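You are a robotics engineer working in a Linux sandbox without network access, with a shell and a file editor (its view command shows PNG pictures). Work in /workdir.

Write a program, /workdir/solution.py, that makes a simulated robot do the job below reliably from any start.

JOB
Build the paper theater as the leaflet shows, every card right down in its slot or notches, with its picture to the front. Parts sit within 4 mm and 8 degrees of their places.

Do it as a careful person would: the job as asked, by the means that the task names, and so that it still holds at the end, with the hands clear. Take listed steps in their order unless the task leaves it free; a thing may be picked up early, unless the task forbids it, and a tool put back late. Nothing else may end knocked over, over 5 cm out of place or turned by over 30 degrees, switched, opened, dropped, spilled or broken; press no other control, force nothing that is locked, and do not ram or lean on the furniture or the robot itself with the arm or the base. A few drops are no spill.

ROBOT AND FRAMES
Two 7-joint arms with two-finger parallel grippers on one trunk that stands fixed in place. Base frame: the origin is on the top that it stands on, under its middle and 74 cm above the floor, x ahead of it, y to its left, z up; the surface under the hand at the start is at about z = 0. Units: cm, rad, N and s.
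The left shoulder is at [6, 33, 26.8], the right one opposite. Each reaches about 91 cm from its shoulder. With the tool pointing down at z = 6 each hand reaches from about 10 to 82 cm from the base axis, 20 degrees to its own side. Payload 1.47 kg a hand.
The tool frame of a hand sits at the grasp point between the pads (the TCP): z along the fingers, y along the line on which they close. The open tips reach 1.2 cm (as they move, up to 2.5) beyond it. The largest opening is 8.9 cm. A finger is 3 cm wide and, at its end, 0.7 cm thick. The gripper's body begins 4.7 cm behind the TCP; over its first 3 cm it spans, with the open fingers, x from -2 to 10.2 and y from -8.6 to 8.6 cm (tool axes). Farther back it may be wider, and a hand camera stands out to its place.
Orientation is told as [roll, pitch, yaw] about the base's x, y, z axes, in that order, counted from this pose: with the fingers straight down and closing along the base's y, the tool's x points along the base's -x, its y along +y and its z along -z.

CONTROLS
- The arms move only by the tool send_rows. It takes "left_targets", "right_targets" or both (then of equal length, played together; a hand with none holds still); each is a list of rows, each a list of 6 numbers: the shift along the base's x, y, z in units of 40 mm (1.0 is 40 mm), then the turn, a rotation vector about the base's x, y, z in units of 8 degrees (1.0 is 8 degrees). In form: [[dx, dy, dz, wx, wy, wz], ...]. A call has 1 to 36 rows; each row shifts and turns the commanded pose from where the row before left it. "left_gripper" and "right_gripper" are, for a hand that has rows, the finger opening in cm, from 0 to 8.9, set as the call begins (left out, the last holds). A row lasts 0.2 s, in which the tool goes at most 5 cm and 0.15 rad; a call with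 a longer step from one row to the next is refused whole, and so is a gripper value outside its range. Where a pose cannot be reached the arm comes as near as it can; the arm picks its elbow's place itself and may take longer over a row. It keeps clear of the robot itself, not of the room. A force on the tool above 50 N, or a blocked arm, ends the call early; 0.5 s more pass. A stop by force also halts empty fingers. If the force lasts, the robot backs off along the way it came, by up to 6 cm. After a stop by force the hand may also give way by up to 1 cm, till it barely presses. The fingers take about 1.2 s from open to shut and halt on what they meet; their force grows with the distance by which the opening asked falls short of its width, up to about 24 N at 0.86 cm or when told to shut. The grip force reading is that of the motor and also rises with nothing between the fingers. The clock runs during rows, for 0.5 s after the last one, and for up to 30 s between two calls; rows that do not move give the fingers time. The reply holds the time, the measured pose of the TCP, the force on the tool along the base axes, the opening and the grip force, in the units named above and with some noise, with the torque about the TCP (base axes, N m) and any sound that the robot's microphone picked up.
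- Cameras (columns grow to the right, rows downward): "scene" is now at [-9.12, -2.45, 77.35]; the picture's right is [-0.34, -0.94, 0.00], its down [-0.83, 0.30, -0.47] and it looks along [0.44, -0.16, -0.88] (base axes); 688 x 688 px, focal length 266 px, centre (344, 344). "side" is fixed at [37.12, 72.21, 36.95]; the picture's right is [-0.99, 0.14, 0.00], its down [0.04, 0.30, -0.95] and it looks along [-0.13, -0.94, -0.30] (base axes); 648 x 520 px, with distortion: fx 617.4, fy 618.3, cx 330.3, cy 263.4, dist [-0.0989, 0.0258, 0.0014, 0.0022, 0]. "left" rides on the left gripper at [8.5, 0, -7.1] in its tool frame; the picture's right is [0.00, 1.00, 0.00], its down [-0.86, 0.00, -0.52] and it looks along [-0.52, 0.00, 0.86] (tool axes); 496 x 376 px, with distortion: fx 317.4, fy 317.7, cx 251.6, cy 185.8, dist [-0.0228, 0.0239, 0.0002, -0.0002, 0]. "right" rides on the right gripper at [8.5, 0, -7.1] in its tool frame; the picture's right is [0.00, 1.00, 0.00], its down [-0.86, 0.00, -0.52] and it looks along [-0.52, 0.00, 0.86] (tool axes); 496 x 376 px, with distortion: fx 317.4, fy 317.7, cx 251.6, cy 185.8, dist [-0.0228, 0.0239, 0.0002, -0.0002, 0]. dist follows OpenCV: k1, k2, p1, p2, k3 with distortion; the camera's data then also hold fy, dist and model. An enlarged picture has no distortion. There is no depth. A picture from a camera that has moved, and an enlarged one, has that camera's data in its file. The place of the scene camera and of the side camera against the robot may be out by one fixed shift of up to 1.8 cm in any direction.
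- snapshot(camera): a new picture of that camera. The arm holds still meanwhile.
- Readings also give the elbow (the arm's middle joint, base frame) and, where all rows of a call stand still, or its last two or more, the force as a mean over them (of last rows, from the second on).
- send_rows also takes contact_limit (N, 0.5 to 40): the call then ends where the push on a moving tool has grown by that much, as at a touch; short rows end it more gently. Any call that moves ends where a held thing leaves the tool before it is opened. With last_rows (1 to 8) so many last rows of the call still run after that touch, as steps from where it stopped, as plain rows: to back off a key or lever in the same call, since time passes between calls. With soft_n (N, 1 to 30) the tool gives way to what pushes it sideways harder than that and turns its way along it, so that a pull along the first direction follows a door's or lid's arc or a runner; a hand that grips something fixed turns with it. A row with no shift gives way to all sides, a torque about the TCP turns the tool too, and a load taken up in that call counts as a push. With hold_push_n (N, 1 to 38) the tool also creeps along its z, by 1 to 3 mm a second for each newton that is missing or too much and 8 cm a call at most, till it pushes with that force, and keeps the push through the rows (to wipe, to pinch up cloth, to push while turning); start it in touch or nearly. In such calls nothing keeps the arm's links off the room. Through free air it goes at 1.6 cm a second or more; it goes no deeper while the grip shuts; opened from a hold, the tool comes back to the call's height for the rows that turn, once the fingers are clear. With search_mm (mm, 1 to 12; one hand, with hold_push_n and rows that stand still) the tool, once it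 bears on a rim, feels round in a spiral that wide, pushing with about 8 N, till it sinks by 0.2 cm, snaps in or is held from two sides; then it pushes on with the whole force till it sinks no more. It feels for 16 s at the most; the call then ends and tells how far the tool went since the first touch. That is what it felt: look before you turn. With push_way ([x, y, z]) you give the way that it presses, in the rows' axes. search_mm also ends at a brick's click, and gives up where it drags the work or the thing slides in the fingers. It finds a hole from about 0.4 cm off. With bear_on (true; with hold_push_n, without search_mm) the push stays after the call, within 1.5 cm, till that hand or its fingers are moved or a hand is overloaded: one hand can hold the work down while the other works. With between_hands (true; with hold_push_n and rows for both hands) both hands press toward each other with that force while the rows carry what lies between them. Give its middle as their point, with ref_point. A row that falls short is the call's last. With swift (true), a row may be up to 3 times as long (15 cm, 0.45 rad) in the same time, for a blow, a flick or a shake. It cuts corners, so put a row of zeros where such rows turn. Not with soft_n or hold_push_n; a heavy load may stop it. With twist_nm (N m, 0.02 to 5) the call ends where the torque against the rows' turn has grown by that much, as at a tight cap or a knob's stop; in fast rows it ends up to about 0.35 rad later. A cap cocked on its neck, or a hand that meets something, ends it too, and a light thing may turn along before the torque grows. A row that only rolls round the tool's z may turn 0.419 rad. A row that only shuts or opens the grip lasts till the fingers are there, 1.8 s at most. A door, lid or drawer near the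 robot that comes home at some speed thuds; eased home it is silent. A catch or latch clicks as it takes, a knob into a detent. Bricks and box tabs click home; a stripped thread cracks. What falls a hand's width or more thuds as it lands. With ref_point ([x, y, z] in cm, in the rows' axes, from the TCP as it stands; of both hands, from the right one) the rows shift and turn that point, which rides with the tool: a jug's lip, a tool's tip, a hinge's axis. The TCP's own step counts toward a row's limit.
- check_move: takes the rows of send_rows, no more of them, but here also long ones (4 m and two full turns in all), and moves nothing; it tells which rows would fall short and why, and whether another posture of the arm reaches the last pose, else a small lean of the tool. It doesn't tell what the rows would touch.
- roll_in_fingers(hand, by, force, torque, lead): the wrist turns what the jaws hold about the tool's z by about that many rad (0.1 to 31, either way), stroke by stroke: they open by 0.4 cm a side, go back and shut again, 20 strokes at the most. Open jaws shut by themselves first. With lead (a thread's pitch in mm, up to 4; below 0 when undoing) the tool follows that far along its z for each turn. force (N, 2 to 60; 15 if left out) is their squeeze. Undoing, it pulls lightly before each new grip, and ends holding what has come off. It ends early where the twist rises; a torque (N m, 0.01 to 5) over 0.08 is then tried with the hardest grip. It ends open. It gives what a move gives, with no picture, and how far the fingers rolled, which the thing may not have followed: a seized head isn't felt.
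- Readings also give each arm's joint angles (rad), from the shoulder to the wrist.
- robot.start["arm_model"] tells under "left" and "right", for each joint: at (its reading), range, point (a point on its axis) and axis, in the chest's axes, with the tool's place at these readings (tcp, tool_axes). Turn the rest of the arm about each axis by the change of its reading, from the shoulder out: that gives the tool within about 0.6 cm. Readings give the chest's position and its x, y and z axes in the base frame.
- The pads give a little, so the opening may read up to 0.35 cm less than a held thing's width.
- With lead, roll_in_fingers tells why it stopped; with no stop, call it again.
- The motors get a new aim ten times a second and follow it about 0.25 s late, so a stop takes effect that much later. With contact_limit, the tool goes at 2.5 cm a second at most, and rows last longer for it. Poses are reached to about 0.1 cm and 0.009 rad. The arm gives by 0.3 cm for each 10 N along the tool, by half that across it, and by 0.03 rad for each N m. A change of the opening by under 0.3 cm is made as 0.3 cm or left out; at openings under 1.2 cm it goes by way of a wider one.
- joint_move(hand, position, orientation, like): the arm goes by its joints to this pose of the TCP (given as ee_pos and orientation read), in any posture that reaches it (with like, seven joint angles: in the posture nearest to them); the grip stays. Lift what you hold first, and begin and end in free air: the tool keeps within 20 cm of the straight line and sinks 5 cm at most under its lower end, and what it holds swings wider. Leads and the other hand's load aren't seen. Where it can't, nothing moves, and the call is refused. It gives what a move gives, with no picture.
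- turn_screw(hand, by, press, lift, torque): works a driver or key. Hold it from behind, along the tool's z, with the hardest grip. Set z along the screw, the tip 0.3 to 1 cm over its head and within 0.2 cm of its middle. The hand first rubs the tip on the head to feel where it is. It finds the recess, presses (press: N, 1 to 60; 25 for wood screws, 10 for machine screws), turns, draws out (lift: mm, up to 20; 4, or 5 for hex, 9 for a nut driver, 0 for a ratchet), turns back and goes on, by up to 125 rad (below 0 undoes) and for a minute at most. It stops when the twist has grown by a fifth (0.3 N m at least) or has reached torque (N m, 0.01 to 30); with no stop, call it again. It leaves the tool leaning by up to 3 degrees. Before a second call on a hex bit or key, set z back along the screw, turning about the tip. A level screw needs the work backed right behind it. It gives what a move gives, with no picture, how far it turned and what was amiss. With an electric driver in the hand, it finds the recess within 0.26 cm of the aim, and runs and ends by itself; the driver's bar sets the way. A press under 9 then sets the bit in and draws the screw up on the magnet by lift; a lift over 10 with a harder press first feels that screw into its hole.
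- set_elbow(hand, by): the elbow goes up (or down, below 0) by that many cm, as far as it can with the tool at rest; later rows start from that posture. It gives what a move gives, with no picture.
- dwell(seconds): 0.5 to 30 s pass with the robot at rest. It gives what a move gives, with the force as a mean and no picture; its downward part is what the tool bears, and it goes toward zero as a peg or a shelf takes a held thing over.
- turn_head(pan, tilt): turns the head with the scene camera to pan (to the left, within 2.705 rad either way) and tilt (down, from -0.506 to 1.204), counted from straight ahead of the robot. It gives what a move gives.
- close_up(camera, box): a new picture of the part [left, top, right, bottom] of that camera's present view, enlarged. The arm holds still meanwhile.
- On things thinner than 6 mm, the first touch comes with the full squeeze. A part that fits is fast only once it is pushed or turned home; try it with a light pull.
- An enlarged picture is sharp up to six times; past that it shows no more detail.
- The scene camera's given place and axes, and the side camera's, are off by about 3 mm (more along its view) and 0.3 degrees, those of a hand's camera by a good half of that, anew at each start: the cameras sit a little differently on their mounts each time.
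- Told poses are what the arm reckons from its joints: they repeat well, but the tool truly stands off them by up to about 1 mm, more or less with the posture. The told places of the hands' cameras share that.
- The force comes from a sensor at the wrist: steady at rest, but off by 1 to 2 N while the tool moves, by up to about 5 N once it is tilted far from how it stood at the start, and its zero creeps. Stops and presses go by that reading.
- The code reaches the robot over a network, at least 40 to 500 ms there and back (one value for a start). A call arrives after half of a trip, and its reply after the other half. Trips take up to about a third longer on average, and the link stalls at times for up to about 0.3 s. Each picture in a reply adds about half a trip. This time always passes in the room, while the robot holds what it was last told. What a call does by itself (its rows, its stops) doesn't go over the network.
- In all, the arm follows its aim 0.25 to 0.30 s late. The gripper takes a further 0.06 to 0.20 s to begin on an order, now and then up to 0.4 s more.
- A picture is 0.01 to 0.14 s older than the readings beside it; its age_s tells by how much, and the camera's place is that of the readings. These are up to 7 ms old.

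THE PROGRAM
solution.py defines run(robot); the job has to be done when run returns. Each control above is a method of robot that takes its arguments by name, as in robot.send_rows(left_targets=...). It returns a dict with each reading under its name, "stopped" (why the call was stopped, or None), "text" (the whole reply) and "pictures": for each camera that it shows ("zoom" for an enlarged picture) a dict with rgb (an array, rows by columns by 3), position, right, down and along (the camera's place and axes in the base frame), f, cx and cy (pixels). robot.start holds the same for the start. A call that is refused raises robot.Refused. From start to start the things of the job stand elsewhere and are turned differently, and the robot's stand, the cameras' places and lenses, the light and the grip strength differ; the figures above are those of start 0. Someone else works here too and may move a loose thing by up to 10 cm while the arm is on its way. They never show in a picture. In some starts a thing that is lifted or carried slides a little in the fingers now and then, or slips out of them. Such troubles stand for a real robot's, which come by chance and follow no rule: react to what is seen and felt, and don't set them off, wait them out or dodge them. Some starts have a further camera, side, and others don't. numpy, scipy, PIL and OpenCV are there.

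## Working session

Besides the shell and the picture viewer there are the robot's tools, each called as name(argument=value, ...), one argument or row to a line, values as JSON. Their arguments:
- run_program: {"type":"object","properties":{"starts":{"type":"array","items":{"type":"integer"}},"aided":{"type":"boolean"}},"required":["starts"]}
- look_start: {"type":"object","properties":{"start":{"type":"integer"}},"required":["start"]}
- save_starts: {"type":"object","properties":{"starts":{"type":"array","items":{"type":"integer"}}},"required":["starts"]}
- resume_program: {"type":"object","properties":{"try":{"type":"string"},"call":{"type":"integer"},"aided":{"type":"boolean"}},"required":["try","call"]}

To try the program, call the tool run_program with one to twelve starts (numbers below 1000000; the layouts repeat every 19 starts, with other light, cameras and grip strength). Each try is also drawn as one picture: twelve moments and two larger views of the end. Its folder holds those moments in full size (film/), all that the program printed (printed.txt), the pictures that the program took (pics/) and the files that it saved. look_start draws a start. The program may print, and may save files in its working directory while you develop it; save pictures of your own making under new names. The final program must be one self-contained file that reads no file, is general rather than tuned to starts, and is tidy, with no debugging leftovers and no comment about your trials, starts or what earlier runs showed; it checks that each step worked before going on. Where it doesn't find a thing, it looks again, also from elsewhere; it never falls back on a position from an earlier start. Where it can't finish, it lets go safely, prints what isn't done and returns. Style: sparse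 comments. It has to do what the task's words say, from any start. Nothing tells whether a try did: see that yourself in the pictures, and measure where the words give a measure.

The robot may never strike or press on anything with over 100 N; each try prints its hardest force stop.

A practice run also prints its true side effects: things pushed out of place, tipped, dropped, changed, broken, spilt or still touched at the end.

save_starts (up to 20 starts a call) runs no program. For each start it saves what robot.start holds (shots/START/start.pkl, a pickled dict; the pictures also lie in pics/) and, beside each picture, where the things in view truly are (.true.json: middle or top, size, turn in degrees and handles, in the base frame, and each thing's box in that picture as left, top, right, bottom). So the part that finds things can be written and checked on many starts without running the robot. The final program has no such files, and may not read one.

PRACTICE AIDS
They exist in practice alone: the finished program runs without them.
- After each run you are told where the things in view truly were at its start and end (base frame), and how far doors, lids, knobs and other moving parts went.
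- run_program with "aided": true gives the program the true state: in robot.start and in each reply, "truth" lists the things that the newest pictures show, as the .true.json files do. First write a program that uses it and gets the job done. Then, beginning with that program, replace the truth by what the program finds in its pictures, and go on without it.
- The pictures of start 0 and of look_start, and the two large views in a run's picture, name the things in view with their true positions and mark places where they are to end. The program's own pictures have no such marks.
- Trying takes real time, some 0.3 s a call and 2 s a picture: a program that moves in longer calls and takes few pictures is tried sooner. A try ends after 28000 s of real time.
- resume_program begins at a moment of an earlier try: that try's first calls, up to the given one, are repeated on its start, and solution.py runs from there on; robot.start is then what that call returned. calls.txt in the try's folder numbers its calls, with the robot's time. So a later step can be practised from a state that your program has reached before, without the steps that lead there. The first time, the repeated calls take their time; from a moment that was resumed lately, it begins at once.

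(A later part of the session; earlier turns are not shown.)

```bash
cd /workdir && cat src/c_vision.py src/d_rig.py
```

```text
# ---------------------------------------------------------------- pictures

WOOD = np.array([2.5, -1.5, -0.25], np.float32)
MOUTH = 0.195
CARD_PLANE = turn(x=np.pi / 2)


class View:
    """A picture, its camera, and the parts of it that known things hide."""

    def __init__(self, picture):
        self.rgb = picture["rgb"].astype(np.float32)
        self.pose = np.eye(4)
        self.pose[:3] = np.column_stack([picture[key] for key in ("right", "down", "along", "position")])
        self.focal = np.array([picture["f"], picture.get("fy", picture["f"])])
        self.centre = np.array([picture["cx"], picture["cy"]]) - 0.5
        self.lens = picture.get("dist", np.zeros(5))
        self.clear = np.pad(np.ones(np.subtract(self.rgb.shape[:2], 4), np.uint8), 2)

    def project(self, points):
        local = apply(inverse(self.pose), points)
        flat = np.clip(local[..., :2] / np.maximum(local[..., 2:], 0.1), -4, 4)
        k1, k2, p1, p2, _ = self.lens
        square = (flat ** 2).sum(-1, keepdims=True)
        bent = flat * (1 + k1 * square + k2 * square ** 2 + 2 * (flat @ (p2, p1))[..., None]) + square * (p2, p1)
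        return bent * self.focal + self.centre

    def sample(self, points):
        """The colours at a grid of points, and which of them are in plain sight."""
        pixels = self.project(points).astype(np.float32)
        return (cv2.remap(self.rgb, pixels, None, cv2.INTER_LINEAR),
                cv2.remap(self.clear, pixels, None, cv2.INTER_NEAREST) > 0)

    def eye(self, pose):
        """The camera's place in another frame."""
        return apply(inverse(pose), self.pose[:3, 3])

    def pixel(self, pose):
        return norm(self.eye(pose)) / self.focal[0]

    def behind(self, solids):
        """This view without the parts that convex solids hide."""
        view = copy.copy(self)
        view.clear = self.clear.copy()
        if len(solids):
            for pixels in np.clip(self.project(np.array(solids)), -3000, 3000).astype(np.int32):
                hull = cv2.convexHull(pixels)
                cv2.fillConvexPoly(view.clear, hull, 0)
                cv2.polylines(view.clear, [hull], True, 0, 4)
        return view


def hand_solids(tool, opening, count=None):
    return [apply(tool, corners(box)) for box in hand_boxes(opening)[:count]]


def card_solids(card, pose, floor=0.0, lean=0.02):
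    """Convex pieces that cover a card above a height, with room for a slight lean."""
    solids = np.array([corners((a, b, -1, 1, max(low, floor), high)) for a, b, low, high in card.strips if high > floor])
    solids[..., 1] *= HALF_THICK + lean * solids[..., 2]
    return list(apply(pose, solids))


def tint_share(view, card, pose):
    """How much of a card's face shows the card's main hue, and how much of the face is in sight."""
    colours, clear = view.sample(apply(pose, card.inside[card.inside[:, 2] > 0.3 * card.height])[None])
    hue, saturation, _ = cv2.cvtColor(colours / 255, cv2.COLOR_RGB2HSV)[0].T
    alike = (np.abs(wrap(np.radians(hue - card.hue))) < deg(22)) & (saturation > 0.15)
    return (alike & clear[0]).sum() / (clear.sum() + 1), clear.mean()


Edges = namedtuple("Edges", "points normals")
Fit = namedtuple("Fit", "pose quality count")


def flat_edges(loops, z, step, margin=0.0):
    points, normals = outline_samples(loops, step, margin)
    return Edges(np.insert(points, 2, z, axis=1), np.insert(normals, 2, 0, axis=1))


def joined(parts):
    return Edges(*(np.vstack(column) for column in zip(*parts)))


def chosen(edges, which):
    return Edges(edges.points[which], edges.normals[which])


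def facing(edges, eye):
    """How squarely the side faces at these edges are turned to the eye."""
    sight = eye - edges.points
    return (sight * edges.normals).sum(1) / norm(sight)


def board_edges(board, eye):
    """A board's outline and its slots' rims; the normals point away from the wood."""
    a, b = board.half_size
    outline = flat_edges([[(-a, -b), (a, -b), (a, b), (-a, b)]], board.top, 0.6, 0.8)
    side_shows = facing(outline, eye)
    outline.points[side_shows > 0.3, 2] = 0
    outline = chosen(outline, (side_shows < 0.03) | (side_shows > 0.3))
    rims = [[(u - half + 0.07, v - MOUTH), (u - half + 0.07, v + MOUTH),
             (u + half - 0.07, v + MOUTH), (u + half - 0.07, v - MOUTH)] for u, v, half in board.slots]
    return joined([outline, flat_edges(rims, board.top, 0.7, 0.15)])


def card_edges(card, eye):
    """A card's outline in its own plane: that of the near face, and of the far one where it shows."""
    edges = flat_edges(card.loops, math.copysign(HALF_THICK, eye[2]), 0.08 * math.sqrt(card.half_width + card.height), 0.06)
    far = chosen(edges, facing(edges, eye) > 0.35)
    return joined([edges, Edges(far.points * (1, 1, -1), far.normals)])


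def edge_strength(view, pose, edges, offsets, inside, blur=1.0):
    """How sharply the colour changes at offsets along the normals; inside is the colour that must fall."""
    points = apply(pose, edges.points[:, None] + offsets[:, None] * edges.normals[:, None])
    along = (np.cross(edges.normals, (0, 0, 0.08)) @ pose[:3, :3].T)[:, None]
    colours, clear = view.sample(points)
    colours = (colours + view.sample(points + along)[0] + view.sample(points - along)[0]) / 3
    pixel = view.pixel(pose) / (offsets[1] - offsets[0])
    width = max(0.7 * pixel, blur)
    slope = gaussian_filter1d(colours, width, axis=1, order=1, mode="nearest") * math.hypot(width, pixel)
    level = (colours[clear].mean() if clear.any() else 0) + 30
    return (norm(slope) if inside is None else -slope @ inside) / (0.06 * level) * clear, clear


def levers(edges, eye):
    """How far each edge seems to move along its normal for small shifts and turns of its frame."""
    sight = eye - edges.points
    normals = edges.normals.copy()
    normals[:, 2] = -(normals * sight).sum(1) / sight[:, 2]
    return np.hstack([normals, np.cross(edges.points, normals)])


def vote(view, pose, edges, inside, reach, swing):
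    """The pose, within a reach and a swing in the edges' plane, at which most of them show."""
    lever = levers(edges, view.eye(pose))[:, [0, 1, 5]]
    arm = np.abs(lever[:, 2]).max()
    grain = max(reach, swing * arm / 1.5) / 12
    count = math.ceil((1.5 * reach + swing * arm) / (grain / 2)) + 2
    strength, clear = edge_strength(view, pose, edges, np.arange(-count, count + 1) * grain / 2, inside, 1.5)
    strength = maximum_filter1d(np.tanh(strength / 2.5), 3, axis=1)
    strength = np.where(clear, strength, strength[clear].mean() if clear.any() else 0)
    spans = [np.linspace(-span, span, 1 + 2 * math.ceil(span * scale / grain))
             for span, scale in ((reach, 1), (reach, 1), (swing, arm))]
    moves = np.stack(np.meshgrid(*spans), -1).reshape(-1, 3)
    places = np.rint(moves @ lever.T / (grain / 2)).astype(int) + count
    scores = strength[np.arange(len(lever)), places].sum(1) - norm(moves * (1, 1, arm)) / reach
    return pose @ planar(*moves[scores.argmax()])


def nearest_edges(view, pose, edges, inside, reach):
    """The edges in sight, how far off their places they show, and which of them show at all."""
    offsets = np.linspace(-1.25 * reach, 1.25 * reach, 41)
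    strength, clear = edge_strength(view, pose, edges, offsets, inside)
    seen = clear.all(1)
    strength = strength[seen]
    peaks = (strength[:, 1:-1] > strength[:, :-2]) & (strength[:, 1:-1] >= strength[:, 2:])
    best = (peaks * strength[:, 1:-1] * short_of((offsets[1:-1] / (1.3 * reach)) ** 2, 1)).argmax(1)
    rows = np.arange(len(best))
    before, at, after = (strength[rows, best + k] for k in range(3))
    between = np.clip(0.5 * (before - after) / np.minimum(before - 2 * at + after, -1e-6), -0.5, 0.5)
    off = offsets[best + 1] + between * (offsets[1] - offsets[0])
    return chosen(edges, seen), off, peaks[rows, best] & (at > 0.45) & (np.abs(off) < reach)


def robust_solve(lever, off, scale, prior, so_far):
    """Least squares in which outliers count for little and the whole move is pulled toward zero."""
    move = np.zeros(lever.shape[1])
    pull = 1 / np.square(prior)
    for _ in range(6):
        weights = 1 / (scale ** 2 + (off - lever @ move) ** 2)
        move = np.linalg.solve((lever.T * weights) @ lever + np.diag(pull), lever.T @ (weights * off) - pull * so_far)
    return move


def refine(view, pose, edges, inside, prior):
    """Fits edges closely; the quality is the share of those in sight that show at their places."""
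    slack = 0.1 + 0.5 * view.pixel(pose)
    total = np.zeros(6)
    for reach in (2.2 * slack, 1.6 * slack, 1.4 * slack):
        seen, off, shows = nearest_edges(view, pose, edges, inside, reach)
        lever = levers(seen, view.eye(pose))
        move = robust_solve(lever[shows], off[shows], 0.4 * reach, prior, total)
        total += move
        pose = pose @ nudge(move)
    good = shows & (np.abs(off - lever @ move) < slack)
    across = np.abs(seen.normals[:, 0]) > 0.7
    return Fit(pose, min((good[part].sum() + 2) / (part.sum() + 2) for part in (across, ~across)), good.sum())


def fit_board(view, board, pose, cards, reach):
    """Fits a board near a pose; cards are (card, pose on the board) for those that stand on it."""
    def without_cards(at):
        return view.behind([solid for card, local in cards
                            for solid in card_solids(card, at @ local, board.top - local[2, 3])])

    while reach > 0.3:
        pose = vote(without_cards(pose), pose, board_edges(board, view.eye(pose)), WOOD, reach, reach / 14)
        reach /= 4
    height = 0.001 * view.eye(pose)[2] if view.eye(pose)[2] < 60 else 0.5
    fit = refine(without_cards(pose), pose, board_edges(board, view.eye(pose)), WOOD, (0.1, 0.1, height, 1e-4, 1e-4, 0.01))
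    return fit._replace(pose=planar(*fit.pose[:2, 3], yaw_of(fit.pose)))


def fit_card(view, card, pose, reach, swing):
    """Fits a card's outline in the plane in which it is expected."""
    middle = shift(y=card.height / 2)
    plane = pose @ CARD_PLANE
    edges = card_edges(card, view.eye(plane))
    about_middle = edges._replace(points=edges.points - middle[:3, 3])
    while reach > 0.2:
        plane = vote(view, plane @ middle, about_middle, None, reach, swing) @ inverse(middle)
        reach, swing = reach / 3.5, swing / 3.5
    fit = refine(view, plane, edges, None, (0.3, 0.3, 1, 1e-4, 1e-4, 0.05))
    sight = view.eye(fit.pose @ middle)
    onto_plane = shift(*-(inverse(plane) @ fit.pose)[2, 3] * sight / sight[2])
    return fit._replace(pose=fit.pose @ onto_plane @ inverse(CARD_PLANE))


def camera_fix(views, board, pose):
    """From views of a bare board all round: the camera's error on its mount, the board's pose, the scatter."""
    fix, total = np.eye(4), np.zeros(12)
    prior = np.repeat([0.25, 0.003, 1, 1e-4], 3)
    prior[8], prior[11] = 1e-3, 0.1
    for reach in (0.9, 0.5, 0.3, 0.2, 0.2):
        rows, offs, seen_count = [], [], 0
        for told in views:
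            view = copy.copy(told)
            view.pose = told.pose @ fix
            seen, off, shows = nearest_edges(view, pose, board_edges(board, view.eye(pose)), WOOD, reach)
            lever = levers(seen, view.eye(pose))[shows]
            to_camera = inverse(view.pose) @ pose
            normals = lever[:, :3] @ to_camera[:3, :3].T
            rows.append(np.hstack([-normals, -np.cross(apply(to_camera, seen.points[shows]), normals), lever]))
            offs.append(off[shows])
            seen_count += len(off)
        rows, offs = np.vstack(rows), np.concatenate(offs)
        move = robust_solve(rows, offs, 0.4 * reach, prior, total)
        total += move
        fix, pose = fix @ nudge(move[:6]), pose @ nudge(move[6:])
    good = np.abs(offs - rows @ move) < 0.12
    return fix, Fit(planar(*pose[:2, 3], yaw_of(pose)), good.sum() / (seen_count + 1), good.sum())


def board_guesses(view, board, middle, span, count):
    """Poses round a middle at which a patch of wood of a board's size shows."""
    cell, half = 0.5, 30
    x, y = (centre + np.arange(-extent, extent + cell, cell) for centre, extent in zip(middle, np.add(span, half * cell)))
    colours, clear = view.sample(np.stack(np.broadcast_arrays(x[None], y[:, None], board.top), -1))
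    red, blue = colours[..., 0], colours[..., 2]
    wood = (np.clip(((red - blue) / (red + blue + 5) - 0.14) / 0.06, -1, 1) * clear).astype(np.float32)
    grid = np.stack(np.meshgrid(*[np.arange(-half, half + 1) * cell] * 2), -1)
    yaws = np.radians(np.arange(0, 180, 5))
    scores = []
    for yaw in yaws:
        out = (np.abs(grid @ turn(z=yaw)[:2, :2]) - board.half_size).max(-1)
        template = 0.3 * (out < 0) + 0.7 * ((out < 0) & (out > -2)) - 1.0 * ((out > 0) & (out < 2))
        scores.append(cv2.matchTemplate(wood, (template / np.abs(template).sum()).astype(np.float32), cv2.TM_CCORR))
    scores = np.array(scores)
    for _ in range(count):
        k, row, column = np.unravel_index(scores.argmax(), scores.shape)
        if scores[k, row, column] < 0.2:
            return
        yield planar(x[column + half], y[row + half], yaws[k])
        scores[np.abs(wrap(2 * (yaws - yaws[k]))) < 1.2, max(row - 12, 0):row + 13, max(column - 12, 0):column + 13] = -1


# ---------------------------------------------------------------- the robot's controls

ROW_UNIT = np.repeat([4, deg(8)], 3)
ROW_GRAIN = np.repeat([0.01, 0.002], 3)


class Rig:
    """The robot's controls and readings in terms of poses."""

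    def __init__(self, robot):
        self.robot = robot
        self.state = dict(robot.start)
        self.aim = {hand: self.tool(hand) for hand in HANDS}
        self.head = None

    def call(self, control, **arguments):
        try:
            reply = getattr(self.robot, control)(**arguments)
        except self.robot.Refused as refusal:
            raise Trouble(f"{control} was refused: {refusal}") from refusal
        self.state.update(reply)
        return reply

    def tool(self, hand):
        pose = shift(*self.state[f"{hand}_ee_pos"])
        pose[:3, :3] = Rotation.from_euler("xyz", self.state[f"{hand}_orientation"]).as_matrix()
        return pose @ TOOL_DOWN

    def joints(self, hand):
        return np.array(self.state[f"{hand}_joint angles"])

    def opening(self, hand):
        return self.state[f"{hand}_opening"]

    def rows(self, hand, rows, opening=None, limit=None):
        """Sends rows; tells whether all of them were played."""
        for first in range(0, len(rows), 36):
            arguments = {f"{hand}_targets": np.asarray(rows[first:first + 36], float).tolist()}
            if opening is not None:
                arguments[f"{hand}_gripper"] = opening
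            if limit is not None:
                arguments["contact_limit"] = limit
            if self.call("send_rows", **arguments)["stopped"]:
                return False
        return True

    def settle(self, hand, aim):
        """Notes where the arm now aims, which its readings show only roughly; tells whether it is there."""
        off = inverse(aim) @ self.tool(hand)
        there = norm(off[:3, 3]) < 0.6 and norm(rotvec(off)) < 0.025
        self.aim[hand] = aim if there else self.tool(hand)
        return there

    def line(self, hand, poses, pace=2.5, limit=None, rest=0):
        """Goes straight from pose to pose, so many cm a row; tells whether it got through without a touch."""
        rows, passed = [], [self.aim[hand]]
        for end in poses:
            start = passed[-1]
            way, twist = end[:3, 3] - start[:3, 3], rotvec(end @ inverse(start))
            count = max(1, math.ceil(norm(way) / pace), math.ceil(norm(twist) / min(0.12, 0.06 * pace)))
            path = np.round(np.linspace(0, np.r_[way, twist], count + 1) / ROW_GRAIN) * ROW_GRAIN
            rows.extend(np.diff(path, axis=0) / ROW_UNIT)
            passed += [shift(*start[:3, 3]) @ nudge(move) @ shift(*-start[:3, 3]) @ start for move in path[1:]]
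        if not self.rows(hand, rows + [np.zeros(6)] * rest, limit=limit):
            tool = self.tool(hand)
            nearest = min(passed, key=lambda pose: norm((pose - tool)[:3, 3]) + 20 * norm(rotvec(inverse(pose) @ tool)))
            self.settle(hand, shift(z=tool[2, 3] - nearest[2, 3]) @ nearest)
            return False
        if not self.settle(hand, passed[-1]):
            raise OutOfReach(f"the {hand} arm fell short")
        return True

    def rise(self, hand, by, pace=2.5):
        """Lifts the tool as far as it will go."""
        with contextlib.suppress(OutOfReach):
            self.line(hand, [shift(z=by) @ self.aim[hand]], pace)

    def fingers(self, hand, opening):
        self.rows(hand, [np.zeros(6)] * 3, opening)

    def swing(self, hand, pose, posture):
        """Goes by the joints; tells whether it got there unhindered."""
        angles = Rotation.from_matrix((pose @ TOOL_DOWN)[:3, :3]).as_euler("xyz")
        reply = self.call("joint_move", hand=hand, position=pose[:3, 3].tolist(), orientation=angles.tolist(),
                          like=posture.tolist())
        return self.settle(hand, pose) and not reply["stopped"]

    def snapshot(self, camera):
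        return View(self.call("snapshot", camera=camera)["pictures"][camera])

    def face_the_table(self):
        self.call("turn_head", pan=0.0, tilt=1.0)
        self.head = self.snapshot("scene")

    def close_up(self, points):
        """An enlarged scene picture that takes in some points."""
        pixels = self.head.project(points)
        size = np.array(self.head.rgb.shape[1::-1])
        half = np.clip(np.ptp(pixels, axis=0).max() / 2, size.min() / 12, size.min() / 2)
        middle = np.clip((pixels.min(0) + pixels.max(0)) / 2, half, size - half)
        box = np.round(np.r_[middle - half, middle + half]).astype(int).tolist()
        return View(self.call("close_up", camera="scene", box=box)["pictures"]["zoom"])
```

```bash
cd /workdir && cat src/e_job.py
```

```text
# ---------------------------------------------------------------- the job

WIDE_OPEN = 8.8
SEATED = 0.3
SHOW_POSE = shift(28, 0, 31) @ turn(y=deg(28))
TABLE = ((30, -5), (24, 58))
SLOT_TRIES = [(0, 0), (0, 0.13), (0, -0.13), (0.25, 0.06), (-0.25, -0.06), (0, 0.26), (0, -0.26)]
NOTCH_TRIES = [(0, 0), (0.25, 0), (-0.25, 0), (0, 0.25), (0, -0.25)]


class Builder:
    def __init__(self, robot):
        self.rig = Rig(robot)
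        self.base, self.holders, self.cards = make_kit()
        self.planner = Planner(robot.start, self.base, self.cards)
        self.mount_error = {hand: np.eye(4) for hand in HANDS}
        self.head_error = {hand: np.eye(4) for hand in HANDS}
        self.shows = {hand: [self.planner.station(hand, SHOW_POSE @ turn(z=yaw) @ TOOL_DOWN)
                             for yaw in (np.pi / 2, -np.pi / 2)] for hand in HANDS}
        self.plan, self.hand, self.card, self.hold = None, None, None, None

    # ------------------------------------------------------------ getting about

    def load(self, hand):
        """Points of the card that a hand carries, in its tool frame."""
        if self.card is not None and hand == self.hand:
            return apply(self.hold, self.card.points[::5])
        return None

    def clear_upward(self, hand):
        """Lifts a hand, and what it holds, above the cards."""
        lowest = self.planner.gaps(hand, self.rig.joints(hand)[None], self.load(hand))[2][0]
        if lowest < CRUISE - 2:
            self.rig.rise(hand, CRUISE - lowest)

    def swing(self, hand, posture, halvings=2):
        """Goes by the joints; a refused move is halved, and in the end gone in a straight line."""
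        pose = self.planner.arms[hand].tool_poses(posture[None])[0]
        try:
            return self.rig.swing(hand, pose, posture)
        except Trouble:
            if not halvings:
                return self.rig.line(hand, [pose])
            return all(self.swing(hand, q, halvings - 1) for q in ((self.rig.joints(hand) + posture) / 2, posture))

    def travel(self, hand, posture):
        if np.abs(self.rig.joints(hand) - posture).max() < 0.03:
            return
        self.clear_upward(hand)
        for q in self.planner.route(hand, self.rig.joints(hand), posture, self.load(hand)):
            if not self.swing(hand, q):
                raise OutOfReach(f"the {hand} arm was stopped on its way")

    def park(self, *hands):
        for hand in hands:
            if np.abs(self.rig.joints(hand) - PARKED).max() > 0.3:
                self.travel(hand, PARKED)

    def go(self, hand, station):
        self.park(other_hand(hand))
        self.travel(hand, station.posture)

    def descend(self, hand, pose, plumb=0.4):
        """Goes down to a pose in what should be free air; the last stretch is plumb, which settles the arm."""
        for _ in range(2):
            if self.rig.line(hand, [shift(z=plumb) @ pose, pose], 0.5, 5, rest=1):
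                return
            self.rig.rise(hand, 0.5)
        raise Trouble("the hand met something on its way down")

    # ------------------------------------------------------------ finding the boards

    def cards_on(self, board):
        return [(card, card.berth.local) for card in self.cards if card.berth and card.berth.board is board]

    def own_view(self, hand):
        """A hand camera's picture, without what the fingers and their card hide."""
        view, tool = self.rig.snapshot(hand), self.rig.tool(hand)
        view.pose = view.pose @ self.mount_error[hand]
        solids = hand_solids(tool, self.rig.opening(hand), 14)
        if self.load(hand) is not None:
            solids += card_solids(self.card, tool @ self.hold, lean=0)
        return view.behind(solids)

    def head_view(self, points, hand):
        """An enlarged picture from the head, placed as a hand's readings have it."""
        view = self.rig.close_up(apply(inverse(self.head_error[hand]), points))
        view.pose = self.head_error[hand] @ view.pose
        return view

    def search(self, view, board):
        """Looks for a board in a picture: anywhere at first, later round its last place."""
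        last, cards = board.pose, self.cards_on(board)
        fits = []
        for guess in board_guesses(view, board, *(TABLE if last is None else (last[:2, 3], (13, 13))), 3):
            for pose in (guess, guess @ turn(z=np.pi)):
                if last is not None and abs(wrap(yaw_of(pose) - yaw_of(last))) > 1.2:
                    continue
                fit = fit_board(view, board, pose, cards, 2)
                if fit.quality > 0.65 and fit.count > 70 and (last is not None or self.is_known_by_its_cards(view, fit, cards)):
                    fits.append(fit)
        if fits:
            board.pose, board.just_found = max(fits, key=lambda fit: fit.quality + fit.count / 500).pose, True
        return bool(fits)

    @staticmethod
    def is_known_by_its_cards(view, fit, cards):
        if not cards:
            return fit.quality > 0.8
        card, local = max(cards, key=lambda item: item[0].height)
        share, in_sight = tint_share(view, card, fit.pose @ local)
        return share > 0.45 and in_sight > 0.7

    def lookouts(self, near):
        """Pictures of the table, from the head and then from the hands."""
        for x, y in near:
            yield self.head_view(corners((x - 24, x + 24, y - 30, y + 30, 0, 2)), HANDS[0])
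        for x, y in near:
            for hand in sorted(HANDS, key=lambda hand: -y * self.planner.arms[hand].side):
                poses = [shift(x, y, 36) @ turn(z=yaw) @ shift(-12) @ TOOL_DOWN for yaw in np.radians([0, 60, -60, 180])]
                try:
                    self.go(hand, self.planner.best_station(hand, poses))
                except Trouble:
                    continue
                if self.load(hand) is None:
                    self.rig.fingers(hand, WIDE_OPEN)
                yield self.own_view(hand)

    def find(self, *boards):
        self.park(*HANDS)
        near = [board.pose[:2, 3] for board in boards if board.pose is not None]
        missing = list(boards)
        for view in self.lookouts(near or [(30, -5), (30, 25), (28, -38)]):
            missing = [board for board in missing if not self.search(view, board)]
            if not missing:
                return
        raise Trouble(f"the {missing[0].name} was not found")

    def look(self, hand, board):
        """Takes a board's pose anew from the hand above it."""
        view, last = self.own_view(hand), board.pose
        for reach in (0, 1.5):
            fit = fit_board(view, board, last, self.cards_on(board), reach)
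            if fit.quality > (0.7 if board.just_found or not reach else 0.85) and fit.count > 10:
                board.pose, board.just_found = fit.pose, False
                return
        raise Moved(board)

    # ------------------------------------------------------------ the cameras' errors

    def calibrate_mount(self, hand):
        """Turns the hand above the bare base, which shows how its camera truly sits."""
        base = self.base
        x, y = base.pose[:2, 3]
        poses = [shift(max(x, 20), y, 22) @ turn(z=yaw) @ TOOL_DOWN for yaw in np.radians([0, 90, 180, 270])]
        posture = self.planner.best_station(hand, poses).posture
        self.park(other_hand(hand))
        self.rig.fingers(hand, WIDE_OPEN)
        views = []
        for roll in (-2.3, -0.77, 0.77, 2.3):
            self.travel(hand, np.r_[posture[:6], roll])
            self.rig.rows(hand, [np.zeros(6)])
            views.append(self.own_view(hand))
        for view in views[::-1]:
            fits = [fit_board(view, base, base.pose @ turn(z=yaw), [], 3) for yaw in (0, np.pi)]
            error, fit = camera_fix(views, base, max(fits, key=lambda fit: fit.quality).pose)
            if fit.quality > 0.8:
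                self.mount_error[hand], base.pose = self.mount_error[hand] @ error, fit.pose
                return
        raise Moved(base)

    def base_from_head(self):
        """Where the head camera, as it is told to sit, sees the bare base."""
        self.park(*HANDS)
        view = self.rig.close_up(apply(self.base.pose, corners((-14, 14, -11, 11, 0, 2))))
        fit = fit_board(view, self.base, self.base.pose, [], 3)
        for _ in range(3):
            fit = refine(view, fit.pose, board_edges(self.base, view.eye(fit.pose)), WOOD, (1, 1, 1, 1e-3, 1e-3, 0.01))
        if fit.quality < 0.7:
            raise Moved(self.base)
        return fit.pose

    def calibrate(self, hand):
        """Ties a hand's camera and the head camera to that hand's readings."""
        before = self.base_from_head()
        self.calibrate_mount(hand)
        after = self.base_from_head()
        if norm(after[:2, 3] - before[:2, 3]) > 0.3 or norm(rotvec(inverse(before) @ after)) > 0.02:
            raise Moved(self.base)
        self.head_error[hand] = self.base.pose @ inverse(after)

    # ------------------------------------------------------------ one card

    def check_grip(self):
        if self.rig.opening(self.hand) < 0.12:
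            self.card = None
            raise Trouble("the card is not in the fingers")

    def pick(self, card, plan):
        hand, board = plan.hand, card.berth.board
        self.rig.fingers(hand, pick_opening(card))
        self.go(hand, plan.pick)
        self.look(hand, board)
        fingers_in = card.height - apply(inverse(plan.hold), corners(hand_boxes(0)[0]))[:, 2].min()
        self.descend(hand, pick_pose(card, plan.release) @ shift(z=fingers_in + 1) @ inverse(plan.hold))
        self.look(hand, board)
        self.descend(hand, pick_pose(card, plan.release) @ inverse(plan.hold), fingers_in + 0.6)
        self.rig.fingers(hand, 0)
        if not 0.12 < self.rig.opening(hand) < 0.55:
            self.rig.fingers(hand, pick_opening(card))
            raise Trouble("the fingers did not close on the card")
        self.hand, self.card, self.hold = hand, card, plan.hold
        self.rig.rise(hand, card.berth.depth + 0.7, 0.4)
        self.check_grip()
        card.berth, card.stuck = None, False
        self.clear_upward(hand)
        self.check_grip()

    def show(self, toward):
        """Holds the card up to the head camera, if need be both ways round, to see how it sits in the fingers."""
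        hand, card, now = self.hand, self.card, self.rig.joints(self.hand)
        guesses = [(np.eye(4), 0.7, 0.08)] + [(shift(z=down) @ turn(y=angle), 1.6, 0.2)
                                              for down in (0, 1.2) for angle in (0, 0.3, -0.3)]
        for show in sorted(self.shows[hand], key=lambda show: norm(show.posture - now) + norm(show.posture - toward)):
            self.go(hand, show)
            self.rig.rows(hand, [np.zeros(6)])
            self.check_grip()
            tool, fits = self.rig.tool(hand), []
            around = corners((-card.half_width - 3, card.half_width + 3, 0, 0, -3.5, card.height + 2))
            view = self.head_view(apply(tool @ self.hold, around), hand).behind(hand_solids(tool, 0.3))
            for guess, reach, swing in guesses:
                fits.append(fit_card(view, card, tool @ guess @ self.hold, reach, swing))
                if fits[-1].quality > 0.93:
                    break
            fit = max(fits, key=lambda fit: fit.quality)
            if fit.quality > 0.75:
                self.hold = inverse(tool) @ fit.pose
                return
        raise Trouble("the head camera does not make out the card in the fingers")

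    def tool_for(self, pose):
        return pose @ inverse(self.hold)

    def height_above(self, pose):
        """How far the held card is above a pose."""
        return (inverse(pose) @ self.rig.tool(self.hand) @ self.hold)[2, 3]

    def slant(self, berth):
        """How a card leans as it enters: a long foot goes in by one corner, and the slot guides the rest."""
        if not berth.is_slot or self.card.half_foot < 5:
            return np.eye(4)
        corner = math.copysign(self.card.half_foot, apply(inverse(self.hold), (1, 0, 0))[0])
        return shift(corner) @ turn(y=0.4 / corner) @ shift(-corner)

    def feed_in(self, berth, goal, early):
        """Pushes the card to a goal; where it lands on a rim, lifts it and tries a little aside."""
        hand, slant, rim = self.hand, self.slant(berth), berth.depth - early
        for aside in SLOT_TRIES if berth.is_slot else NOTCH_TRIES:
            def at(height, lean=np.eye(4)):
                return self.tool_for(goal @ shift(*aside, height) @ lean)

            if slant[2, 3]:
                self.rig.line(hand, [at(rim + 0.6, slant), at(rim - 0.55, slant)], 0.12, 3.5)
                if self.height_above(goal @ slant) < rim - 0.3:
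                    self.rig.line(hand, [at(max(rim - 1, 0)), at(0 if early else -0.3)], 0.12, 8)
            else:
                self.rig.line(hand, [at(rim + 0.6), at(0 if early else -0.3)], 0.12, 8)
            self.check_grip()
            above = self.height_above(goal)
            if above < min(0.7, rim - 0.3):
                return above
            self.rig.rise(hand, max(rim + 0.9 + slant[2, 3] - above, 0.5), 0.5)
            if above > rim + slant[2, 3] + 0.45:
                raise Trouble("the card has slid in the fingers")
        raise Trouble("the card does not go in")

    def place(self, berth, release):
        hand, card = self.hand, self.card
        station = self.planner.place_station(card, hand, self.hold, berth.pose @ release)
        if station.cost > TOO_COSTLY:
            raise OutOfReach("the hand does not reach the card's place")
        self.go(hand, station)
        self.rig.rows(hand, [np.zeros(6)])
        self.check_grip()
        self.look(hand, berth.board)
        early = release[2, 3]
        self.descend(hand, self.tool_for(berth.pose @ release @ shift(z=berth.depth - early + 1.2) @ self.slant(berth)))
        self.look(hand, berth.board)
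        above = early + self.feed_in(berth, berth.pose @ release, early)
        self.rig.fingers(hand, RELEASE_OPENING)
        pushed_squarely = abs(inverse(self.hold)[0, 3]) < 5
        card.berth, card.home, self.card = berth, berth in card.seats and abs(above) < 0.25 and pushed_squarely, None
        self.rig.rise(hand, 3, 0.6)
        self.clear_upward(hand)

    def press_home(self, card):
        """Presses on a card's top with shut fingertips, and feels whether it is right down."""
        hand, hold, station = self.planner.press_plan(card, {hand: self.rig.joints(hand) for hand in HANDS})
        self.rig.fingers(hand, 0)
        self.go(hand, station)
        self.look(hand, self.base)
        touching = card.berth.pose @ inverse(hold)
        self.descend(hand, shift(z=card.berth.depth + 0.6) @ touching)
        for force in (4, 10):
            self.rig.line(hand, [shift(z=-0.6) @ touching], 0.12, force)
            above = self.rig.tool(hand)[2, 3] - touching[2, 3]
            if above < 0.2:
                break
        self.rig.rise(hand, 2, 0.6)
        self.clear_upward(hand)
        if abs(above) > SEATED:
            card.stuck = True
            raise Trouble("the card is not right down in its place")
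        card.home = True
        return above

    def transfer(self, card, failed):
        """Brings a card home from wherever it has got to."""
        try:
            if card.berth is card.packed or card.stuck:
                self.plan = self.planner.plan(card, failed)
                self.pick(card, self.plan)
            if self.card is card:
                self.show(self.plan.place.posture)
                self.place(self.plan.seat, self.plan.release)
        except OutOfReach:
            failed.append(self.plan)
            if self.card is card:
                self.place(card.packed, np.eye(4))
            raise
        if card.berth is None:
            raise Trouble("the card has dropped")
        if not card.home:
            self.press_home(card)

    # ------------------------------------------------------------ the whole

    def persist(self, step, *arguments):
        """Tries a step until it works."""
        for _ in range(7):
            try:
                return step(*arguments)
            except Moved as moved:
                self.find(moved.board)
            except Trouble:
                pass
        return step(*arguments)

    def prepare(self):
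        self.park(*HANDS)
        self.rig.face_the_table()
        self.find(self.base, *self.holders)
        for hand in HANDS:
            self.persist(self.calibrate, hand)

    def build(self):
        self.prepare()
        for card in self.cards:
            self.persist(self.transfer, card, [])
        self.park(*HANDS)


def run(robot):
    Builder(robot).build()
```

```bash
cd /workdir && cat dev/wrap.py dev/mk.py dev/x_lift.py dev/rl.py dev/brief.sh dev/ed.py dev/t_plan.py; ls runs/014_start3 runs/016_start11; nproc; free -g
```

```text
# ======== development wrapper (not part of the final program)
import pickle, traceback, time, base64
np.set_printoptions(precision=3, suppress=True, linewidth=220)
DEV = dict(cards=None, resume=None, extra=None)
class Proxy:
    def __init__(s, robot):
        s._r = robot; s.start = robot.start; s.Refused = robot.Refused; s.log = []; s.t = 0; s.truth = {}; s.n = 0; s.npic = 0
    def __getattr__(s, name):
        def f(**k):
            s.n += 1
            try: r = getattr(s._r, name)(**k)
            except s.Refused as e:
                print('   REFUSED #%d' % s.n, name, k.get('hand'), np.round(k.get('like', 0), 2), e); s.log.append((s.n, name, k, {'refused': str(e)})); raise
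            s.t = r.get('t', s.t)
            s.npic += len(r.get('pictures') or {})
            slim = {a: b for a, b in r.items() if a != 'pictures'}
            slim['pictures'] = {c: {a: b for a, b in p.items() if a != 'rgb'} for c, p in (r.get('pictures') or {}).items()}
            s.log.append((s.n, name, k, slim))
            if r.get('stopped') and 'as much as was asked' not in r['stopped']: print('   STOP #%d' % s.n, name, r['stopped'][:200])
            for key in r:
                if 'out of reach' in key: print('   SHORT #%d' % s.n, r[key][:150])
                if 'sound' in key or 'hear' in key: print('   SOUND #%d' % s.n, key, r[key])
            return r
        return f
def boards(b): return dict(base=b.base, sky=b.holders[0], arch=b.holders[1])
def fp(p): return '(%.2f %.2f %.2f°)' % (p[0, 3], p[1, 3], math.degrees(yaw_of(p)))
def wrap_method(cls, name, after):
    orig = getattr(cls, name)
    def f(self, *a, **k):
        try: r = orig(self, *a, **k)
        except Exception as e:
            if not hasattr(e, 'told'): e.told = 1; print('   ! #%d %s: %s %s' % (PX.n, name, type(e).__name__, e))
            raise
        if after: after(self, r, *a, **k)
        return r
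    setattr(cls, name, f)
_fit_board, _fit_card, _camera_fix = fit_board, fit_card, camera_fix
LAST = {}; FITS = []
def fit_board(view, board, pose, cards, reach):
    r = _fit_board(view, board, pose, cards, reach); LAST['b'] = (r, inverse(pose) @ r.pose, reach)
    FITS.append(('board', PX.npic, [k for k, b in boards(BD).items() if b is board][0], view.pose, pose, [(c.name, l) for c, l in cards], reach, tuple(r), np.packbits(view.clear))); return r
def fit_card(view, card, pose, *a, **k):
    r = _fit_card(view, card, pose, *a, **k); LAST['c'] = r if LAST.get('cn') != PX.n or r.quality > LAST['c'].quality else LAST['c']; LAST['cn'] = PX.n
    FITS.append(('card', PX.npic, card.name, view.pose, pose, a, k, tuple(r), np.packbits(view.clear))); return r
def camera_fix(*a):
    r = _camera_fix(*a); print('  camera_fix', r[0][:3, 3], rotvec(r[0]) * 1000, fp(r[1].pose), 'q%.2f n%d' % r[1][1:]); return r
def _look(self, r, hand, board, *a, **k):
    f, d, reach = LAST['b']; print('  #%d look %s q%.2f n%d reach %g d%s' % (PX.n, fp(board.pose), f.quality, f.count, reach, fp(d)))
def _show(self, r, *a):
    d = inverse(LAST['hold']) @ self.hold; print('  #%d show q%.2f d' % (PX.n, LAST['c'].quality), d[[0, 2], 3], '%.2f°' % math.degrees(rotvec(d)[1]))
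def _plan(self, p, card, *a):
    LAST['hold'] = p.hold; t = inverse(p.hold)
    print('== %s #%d t%.0f %s cost %.1f lean %.0f u %.1f' % (card.name, PX.n, PX.t, p.hand, p.cost, math.degrees(math.atan2(-t[0, 2], -t[2, 2])), t[0, 3]))
    STATES[PX.n] = snapshot_state(BD)
STATES = {}
def snapshot_state(b):
    return pickle.dumps(dict(boards={k: v.pose for k, v in boards(b).items()}, cards=[('base' if c.berth in c.seats else 'holder', c.berth.local if c.berth else None) for c in b.cards], mount=b.mount_error, head=b.head_error,
        shows={h: [tuple(s) for s in v] for h, v in b.shows.items()}, headview={k: (v if k not in ('rgb', 'clear') else None) for k, v in b.rig.head.__dict__.items()}))
def restore_state(b, blob):
    d = pickle.loads(base64.b64decode(blob))
    for k, v in d['boards'].items(): boards(b)[k].pose = v
    for c, (bo, pl) in zip(b.cards, d['cards']): c.berth, c.home = (min(c.seats, key=lambda s: np.abs(s.local - pl).sum()) if bo == 'base' else c.packed), bo == 'base'
    b.mount_error, b.head_error = d['mount'], d['head']; b.shows = {h: [Station(*s) for s in v] for h, v in d['shows'].items()}
    b.rig.head = View(PX.start['pictures']['scene']); b.rig.head.__dict__.update({k: v for k, v in d['headview'].items() if v is not None})
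_line = Rig.line
def line(self, hand, poses, pace=2.5, limit=None, rest=0):
    r = _line(self, hand, poses, pace, limit, rest)
    if pace < 0.3 or not r:
        hold = BD.hold if BD.card is not None else np.eye(4)
        e = inverse(poses[-1] @ hold) @ self.tool(hand) @ hold
        print('    #%d line %s z%.2f err' % (PX.n, 'ok  ' if r else 'STOP', (self.tool(hand) @ hold)[2, 3]), np.round(e[:3, 3], 2), np.round(rotvec(e) * 1000), 'F', self.state[hand + '_ft_force'], self.opening(hand), limit)
    return r
Rig.line = line
_swing = Rig.swing
def swing(self, hand, pose, posture):
    r = _swing(self, hand, pose, posture); d = self.joints(hand) - posture
    if np.abs(d).max() > 0.4: print('    #%d swing posture off' % PX.n, d)
    return r
Rig.swing = swing
wrap_method(Builder, 'look', _look); wrap_method(Builder, 'show', _show); wrap_method(Planner, 'plan', _plan)
wrap_method(Builder, 'search', lambda s, r, v, b: r and print('  #%d found' % PX.n, b.name, fp(b.pose)))
wrap_method(Builder, 'calibrate', lambda s, r, h: print('  head', h, apply(s.head_error[h], SHOW_POSE[:3, 3]) - SHOW_POSE[:3, 3], rotvec(s.head_error[h]) * 1000))
for _n in ('transfer', 'calibrate_mount', 'find'): wrap_method(Builder, _n, None)
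wrap_method(Builder, 'feed_in', lambda s, r, *a: print('  fed %.2f' % r))
wrap_method(Builder, 'press_home', lambda s, r, *a: print('  pressed %.2f' % r))
wrap_method(Planner, 'press_plan', lambda s, r, *a: print('  press with', r[0], 'yaw %.0f cost %.1f' % (math.degrees(yaw_of(inverse(r[1]) @ TOOL_DOWN)), r[2].cost)))
def report(truth):
    b = [t for t in truth if t['name'] == 'theater base']
    if not b: return print('NO BASE IN TRUTH')
    pose = planar(*b[0]['centre'][:2], deg(b[0]['yaw'])); out = []; bad = 0
    mine = BD.base.pose
    if mine is not None and abs(wrap(yaw_of(mine) - yaw_of(pose))) < deg(0.7) and norm((mine - pose)[:2, 3]) < 0.15: pose = planar(*b[0]['centre'][:2], yaw_of(mine))
    for c in BD.cards:
        want = apply(c.seats[0].local, (0, 0, c.height / 2)); key = 'notched rail' if 'rail' in c.name else c.name
        ts = [t for t in truth if t['name'].startswith(key)]
        if not ts: out.append(c.name + ' ?'); continue
        t = min(ts, key=lambda t: norm(apply(inverse(pose), t['centre']) - want)); e = apply(inverse(pose), t['centre']) - want
        a = math.degrees(wrap(deg(t['yaw']) - yaw_of(pose @ c.seats[0].local))); a = (a + 90) % 180 - 90 if 'rail' in c.name else a
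        ok = norm(e) < 0.4 and abs(a) < 8 and t['tilt'] < 8; bad += not ok
        out.append('%s%s %.2f %.2f %.2f y%.0f t%d' % ('' if ok else 'BAD ', c.name.split()[0], *e, a, t['tilt']))
    print('TRUTH bad=%d:' % bad, ' | '.join(out))
_init = Builder.__init__
def init(self, robot):
    global BD
    _init(self, robot); BD = self
    if DEV['resume']:
        restore_state(self, DEV['resume']); self.prepare = lambda: None
Builder.__init__ = init
_transfer = Builder.transfer
def transfer(self, card, failed):
    if card.home or (DEV['cards'] is not None and self.cards.index(card) not in DEV['cards']): return
    r = _transfer(self, card, failed)
    if DEV['extra']: DEV['extra'](self, card)
    return r
Builder.transfer = transfer
_run = run
def run(robot):
    global PX
    PX = Proxy(robot)
    if DEV['resume'] and 'arm_model' not in robot.start: PX.start = {**pickle.loads(base64.b64decode(DEV['start'])), **{k: v for k, v in robot.start.items() if k != 'pictures'}}
    if DEV['resume']: PX.start = dict(PX.start); PX.start['pictures'] = {'scene': dict(rgb=np.zeros((688, 688, 3), np.uint8), right=[1,0,0], down=[0,1,0], along=[0,0,1], position=[0,0,0], f=1, cx=1, cy=1)}
    t0 = time.process_time()
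    try: _run(PX)
    except Trouble as e: print('GAVE UP', e)
    except Exception: traceback.print_exc(file=__import__('sys').stdout)
    finally:
        try:
            BD.head_view(apply(BD.base.pose, corners((-12, 12, -10, 10, 0, 17))), 'left')
            if 'truth' in BD.rig.state: report(BD.rig.state['truth'])
        except Exception: traceback.print_exc(file=__import__('sys').stdout)
        print('.' + ' ' * 3000 + '.')
        print('END t%.0f calls %d pics %d cpu %.0f' % (PX.t, PX.n, PX.npic, time.process_time() - t0))
        pickle.dump(dict(log=PX.log, states=STATES, fits=FITS, start={k: v for k, v in PX.start.items() if k != 'pictures'}), open('log.pkl', 'wb'))
#!/usr/bin/env python3
# mk.py [final] [cards=0,1] [resume=run:call] [extra=file]
import sys,glob,pickle,base64
code=''.join(open(f).read() for f in sorted(glob.glob('/workdir/src/*.py')))
a=dict(x.split('=') if '=' in x else (x,1) for x in sys.argv[1:])
if 'final' not in a:
    code+=open('/workdir/dev/wrap.py').read()
    if 'cards' in a: code+="DEV['cards']=[%s]\n"%a['cards']
    if 'resume' in a:
        run,call=a['resume'].split(':'); d=pickle.load(open(glob.glob(f'/workdir/runs/{run}*/log.pkl')[0],'rb'))
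        code+="DEV['resume']=%r\nDEV['start']=%r\n"%(base64.b64encode(d['states'][int(call)]),base64.b64encode(pickle.dumps({k:d['start'][k] for k in ('arm_model',)})))
    if 'extra' in a: code+=open(a['extra']).read()
compile(code,'solution.py','exec'); open('/workdir/solution.py','w').write(code); print(len(code.splitlines()),'lines')

def truth_of(b, name, cam='scene'):
    if cam: b.rig.call('snapshot', camera=cam)
    ts = [t for t in b.rig.state['truth'] if t['name'].startswith(name)]
    return ts[0] if ts else None
def tline(t): return t and (t['centre'], t['yaw'], t['tilt'], t['foot_top_z'])
def lay(b, card, x, y, yaw):
    plan = b.planner.plan(card, []); b.pick(card, plan); h = plan.hand
    tool = shift(x, y, 0.35) @ turn(z=yaw) @ turn(x=-deg(50)) @ inverse(plan.hold)
    st = b.planner.station(h, tool, 14); print('lay station', st.cost)
    b.go(h, st); b.rig.line(h, [tool], 1); b.rig.fingers(h, 3)
    b.rig.line(h, [tool @ shift(z=-8)], 1); b.card = None; card.berth = None; b.rig.rise(h, 8)
    print('laid', tline(truth_of(b, card.name, h))); return h
def flat_pose(b, card, h):
    t = truth_of(b, card.name, h) or truth_of(b, card.name)
    return shift(*t['centre']) @ turn(z=deg(t['yaw'])) @ turn(x=-np.pi / 2) @ shift(z=-card.height / 2)
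def tip_of(o): return 2.45 - 1.25 * (o / 8.9) ** 2
def try_lift(b, card, h, lean, climb, way=2.5, end='top', opening=3.0, pace=0.15):
    P = flat_pose(b, card, h)
    out = P[:3, 2] * (1 if end == 'top' else -1); edge = apply(P, (card.crown, 0, card.height) if end == 'top' else (0, 0, 0)); edge[2] = 0
    F = shift(*edge) @ turn(z=math.atan2(out[1], out[0]) - np.pi / 2)   # y outward, z up
    sts = []
    for flip in (0, np.pi):
        tool = F @ shift(0, 0.6, 0.7 * math.sin(lean)) @ turn(x=-lean) @ shift(0, -opening / 2, 0) @ turn(z=flip) @ TOOL_DOWN @ shift(z=-tip_of(opening))
        sts.append(b.planner.station(h, tool, 10))
    st = min(sts, key=lambda s: s.cost); tool = st.low
    b.rig.fingers(h, opening); b.travel(h, st.posture)
    b.rig.line(h, [shift(z=0.8) @ tool], 1.5); b.rig.line(h, [shift(z=-0.5) @ tool], 0.1, 2.5)
    z = b.rig.tool(h)[2, 3] - tool[2, 3]
    t0 = shift(z=z + 0.03) @ tool; t1 = shift(*(-0.9 * out)) @ t0
    _line(b.rig, h, [t0, t1], 0.15, None, 1)
    a = tline(truth_of(b, card.name, h))
    t2 = shift(*(-way * math.cos(climb) * out + (0, 0, way * math.sin(climb)))) @ t1
    _line(b.rig, h, [t2], pace, None, 1)
    print('LIFT', card.name, end, 'lean %.0f climb %.0f cost %.1f touch %.2f' % (math.degrees(lean), math.degrees(climb), st.cost, z), a, '->', tline(truth_of(b, card.name, h)), b.rig.state[h + '_ft_force'])
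    _line(b.rig, h, [shift(*(1.5 * out)) @ t2, shift(z=8) @ shift(*(1.5 * out)) @ t2], 1)
_gaps = Planner.gaps
def gaps(self, hand, q, carried=None):
    a, b, c = _gaps(self, hand, q, carried); return a, b + 5, c
Planner.gaps = gaps
def _run(robot):
    b = Builder(robot); card = b.cards[4]
    h = lay(b, card, 20, -10, 0)
    for lean, climb, end in ((10, 20, 'foot'), (20, 45, 'top'), (3, 45, 'foot'), (20, 15, 'top'), (20, 30, 'foot'), (30, 30, 'top')):
        try_lift(b, card, h, deg(lean), deg(climb), end=end, way=2)
import sys,glob,pickle,cv2,numpy as np
sys.path.insert(0,'/workdir/dev')
from layouts import *
from mont import mont
np.set_printoptions(precision=3,suppress=True,linewidth=220)
class Run:
    def __init__(s,run):
        s.dir=glob.glob(f'/workdir/runs/{run}*')[0]; d=pickle.load(open(s.dir+'/log.pkl','rb')); s.__dict__.update(d)
        files=sorted(f for f in glob.glob(s.dir+'/pics/*.png') if not f.split('/')[-1].startswith('000_'))
        s.pics={}; s.call={}; i=0; s.reading={}; last=s.start
        for n,name,k,r in s.log:
            if 'left_ee_pos' in r: last=r
            for c,p in r.get('pictures',{}).items():
                i+=1; s.pics[i]=dict(p,file=files[i-1],cam=c,n=n); s.reading[i]=last
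    def pic(s,i):
        p=s.pics[i]; return dict(p,rgb=cv2.imread(p['file'])[:,:,::-1].copy())
    def at(s,n): return [i for i,p in s.pics.items() if p['n']==n][0]
    def fitview(s,S,f):
        v=S.View(s.pic(f[1])); v.pose=f[3]; v.clear=np.unpackbits(f[-1])[:v.clear.size].reshape(v.clear.shape); return v
#!/bin/bash
# brief.sh run : the printed log without plain looks and tracebacks
grep -v -E '^\s+(File|return|try:|self\.|r = |~|\^|Builder|above|raise|if not|like)|look .*reach 0|^Traceback|^$' /workdir/runs/$1*/printed.txt | cut -c1-${2:-170}
def sub(path, old, new, n=1):
    path='/workdir/src/'+path if not path.startswith('/') else path
    s=open(path).read(); assert s.count(old)==n,(path,old,s.count(old)); open(path,'w').write(s.replace(old,new))
def between(path, a, b, new):
    path='/workdir/src/'+path if not path.startswith('/') else path
    s=open(path).read(); i=s.index(a); j=s.index(b,i+1) if b else len(s); open(path,'w').write(s[:i]+new+s[j:])
import sys,time; sys.path.insert(0,'/workdir/dev')
from layouts import *
S=src('b'); np.set_printoptions(precision=2,suppress=True,linewidth=200)
def setup(s):
    base,H,C=S.make_kit(); P=S.Planner(start(s),base,C); B=dict(base=base,sky=H[0],arch=H[1])
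    for k,v in poses(things(s)).items(): B[k].pose=S.planar(*v)
    return B,C,P
if __name__=='__main__':
  for s in map(int,sys.argv[1:]):
    B,C,P=setup(s)
    t=time.time(); line=[]
    for c in C:
        try: p=P.plan(c,[])
        except S.Trouble as e: line.append(c.name+' FAIL'); c.berth=c.seats[0]; continue
        tool=np.linalg.inv(p.hold); lean=np.degrees(np.arctan2(-tool[0,2],-tool[2,2]))
        if p.cost>5:
            line.append('\n     %s %s cost %.1f pick %.1f place %.1f lean %.0f u %.1f camx %.0f gaps %.2f %.2f'%(c.name,p.hand,p.cost,p.pick.cost,p.place.cost,lean,tool[0,3],tool[0,0],P.card_gap(p.pick.low,S.pick_opening(c),c),P.card_gap(p.place.low,.8,c)))
        else: line.append('%s%s%.0f'%(c.name[:2],p.hand[0].upper(),lean))
        c.berth=p.seat
        try:
            k=P.press_plan(c,{h:S.PARKED for h in S.HANDS})[2].cost
            if k>5: line.append('\n     press %s %.1f'%(c.name,k))
        except S.Trouble: line.append('\n     NO PRESS '+c.name)
    print(s,'%.0fs'%(time.time()-t),' '.join(sorted(line,key=lambda l:l[0]=='\n')),flush=True)
runs/014_start3:
calls.txt
film.png
log.pkl
printed.txt
solution.py

runs/016_start11:
calls.txt
film.png
log.pkl
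printed.txt
solution.py
2
               total        used        free      shared  buff/cache   available
Mem:               3           0           3           0           0           3
Swap:              0           0           0
```

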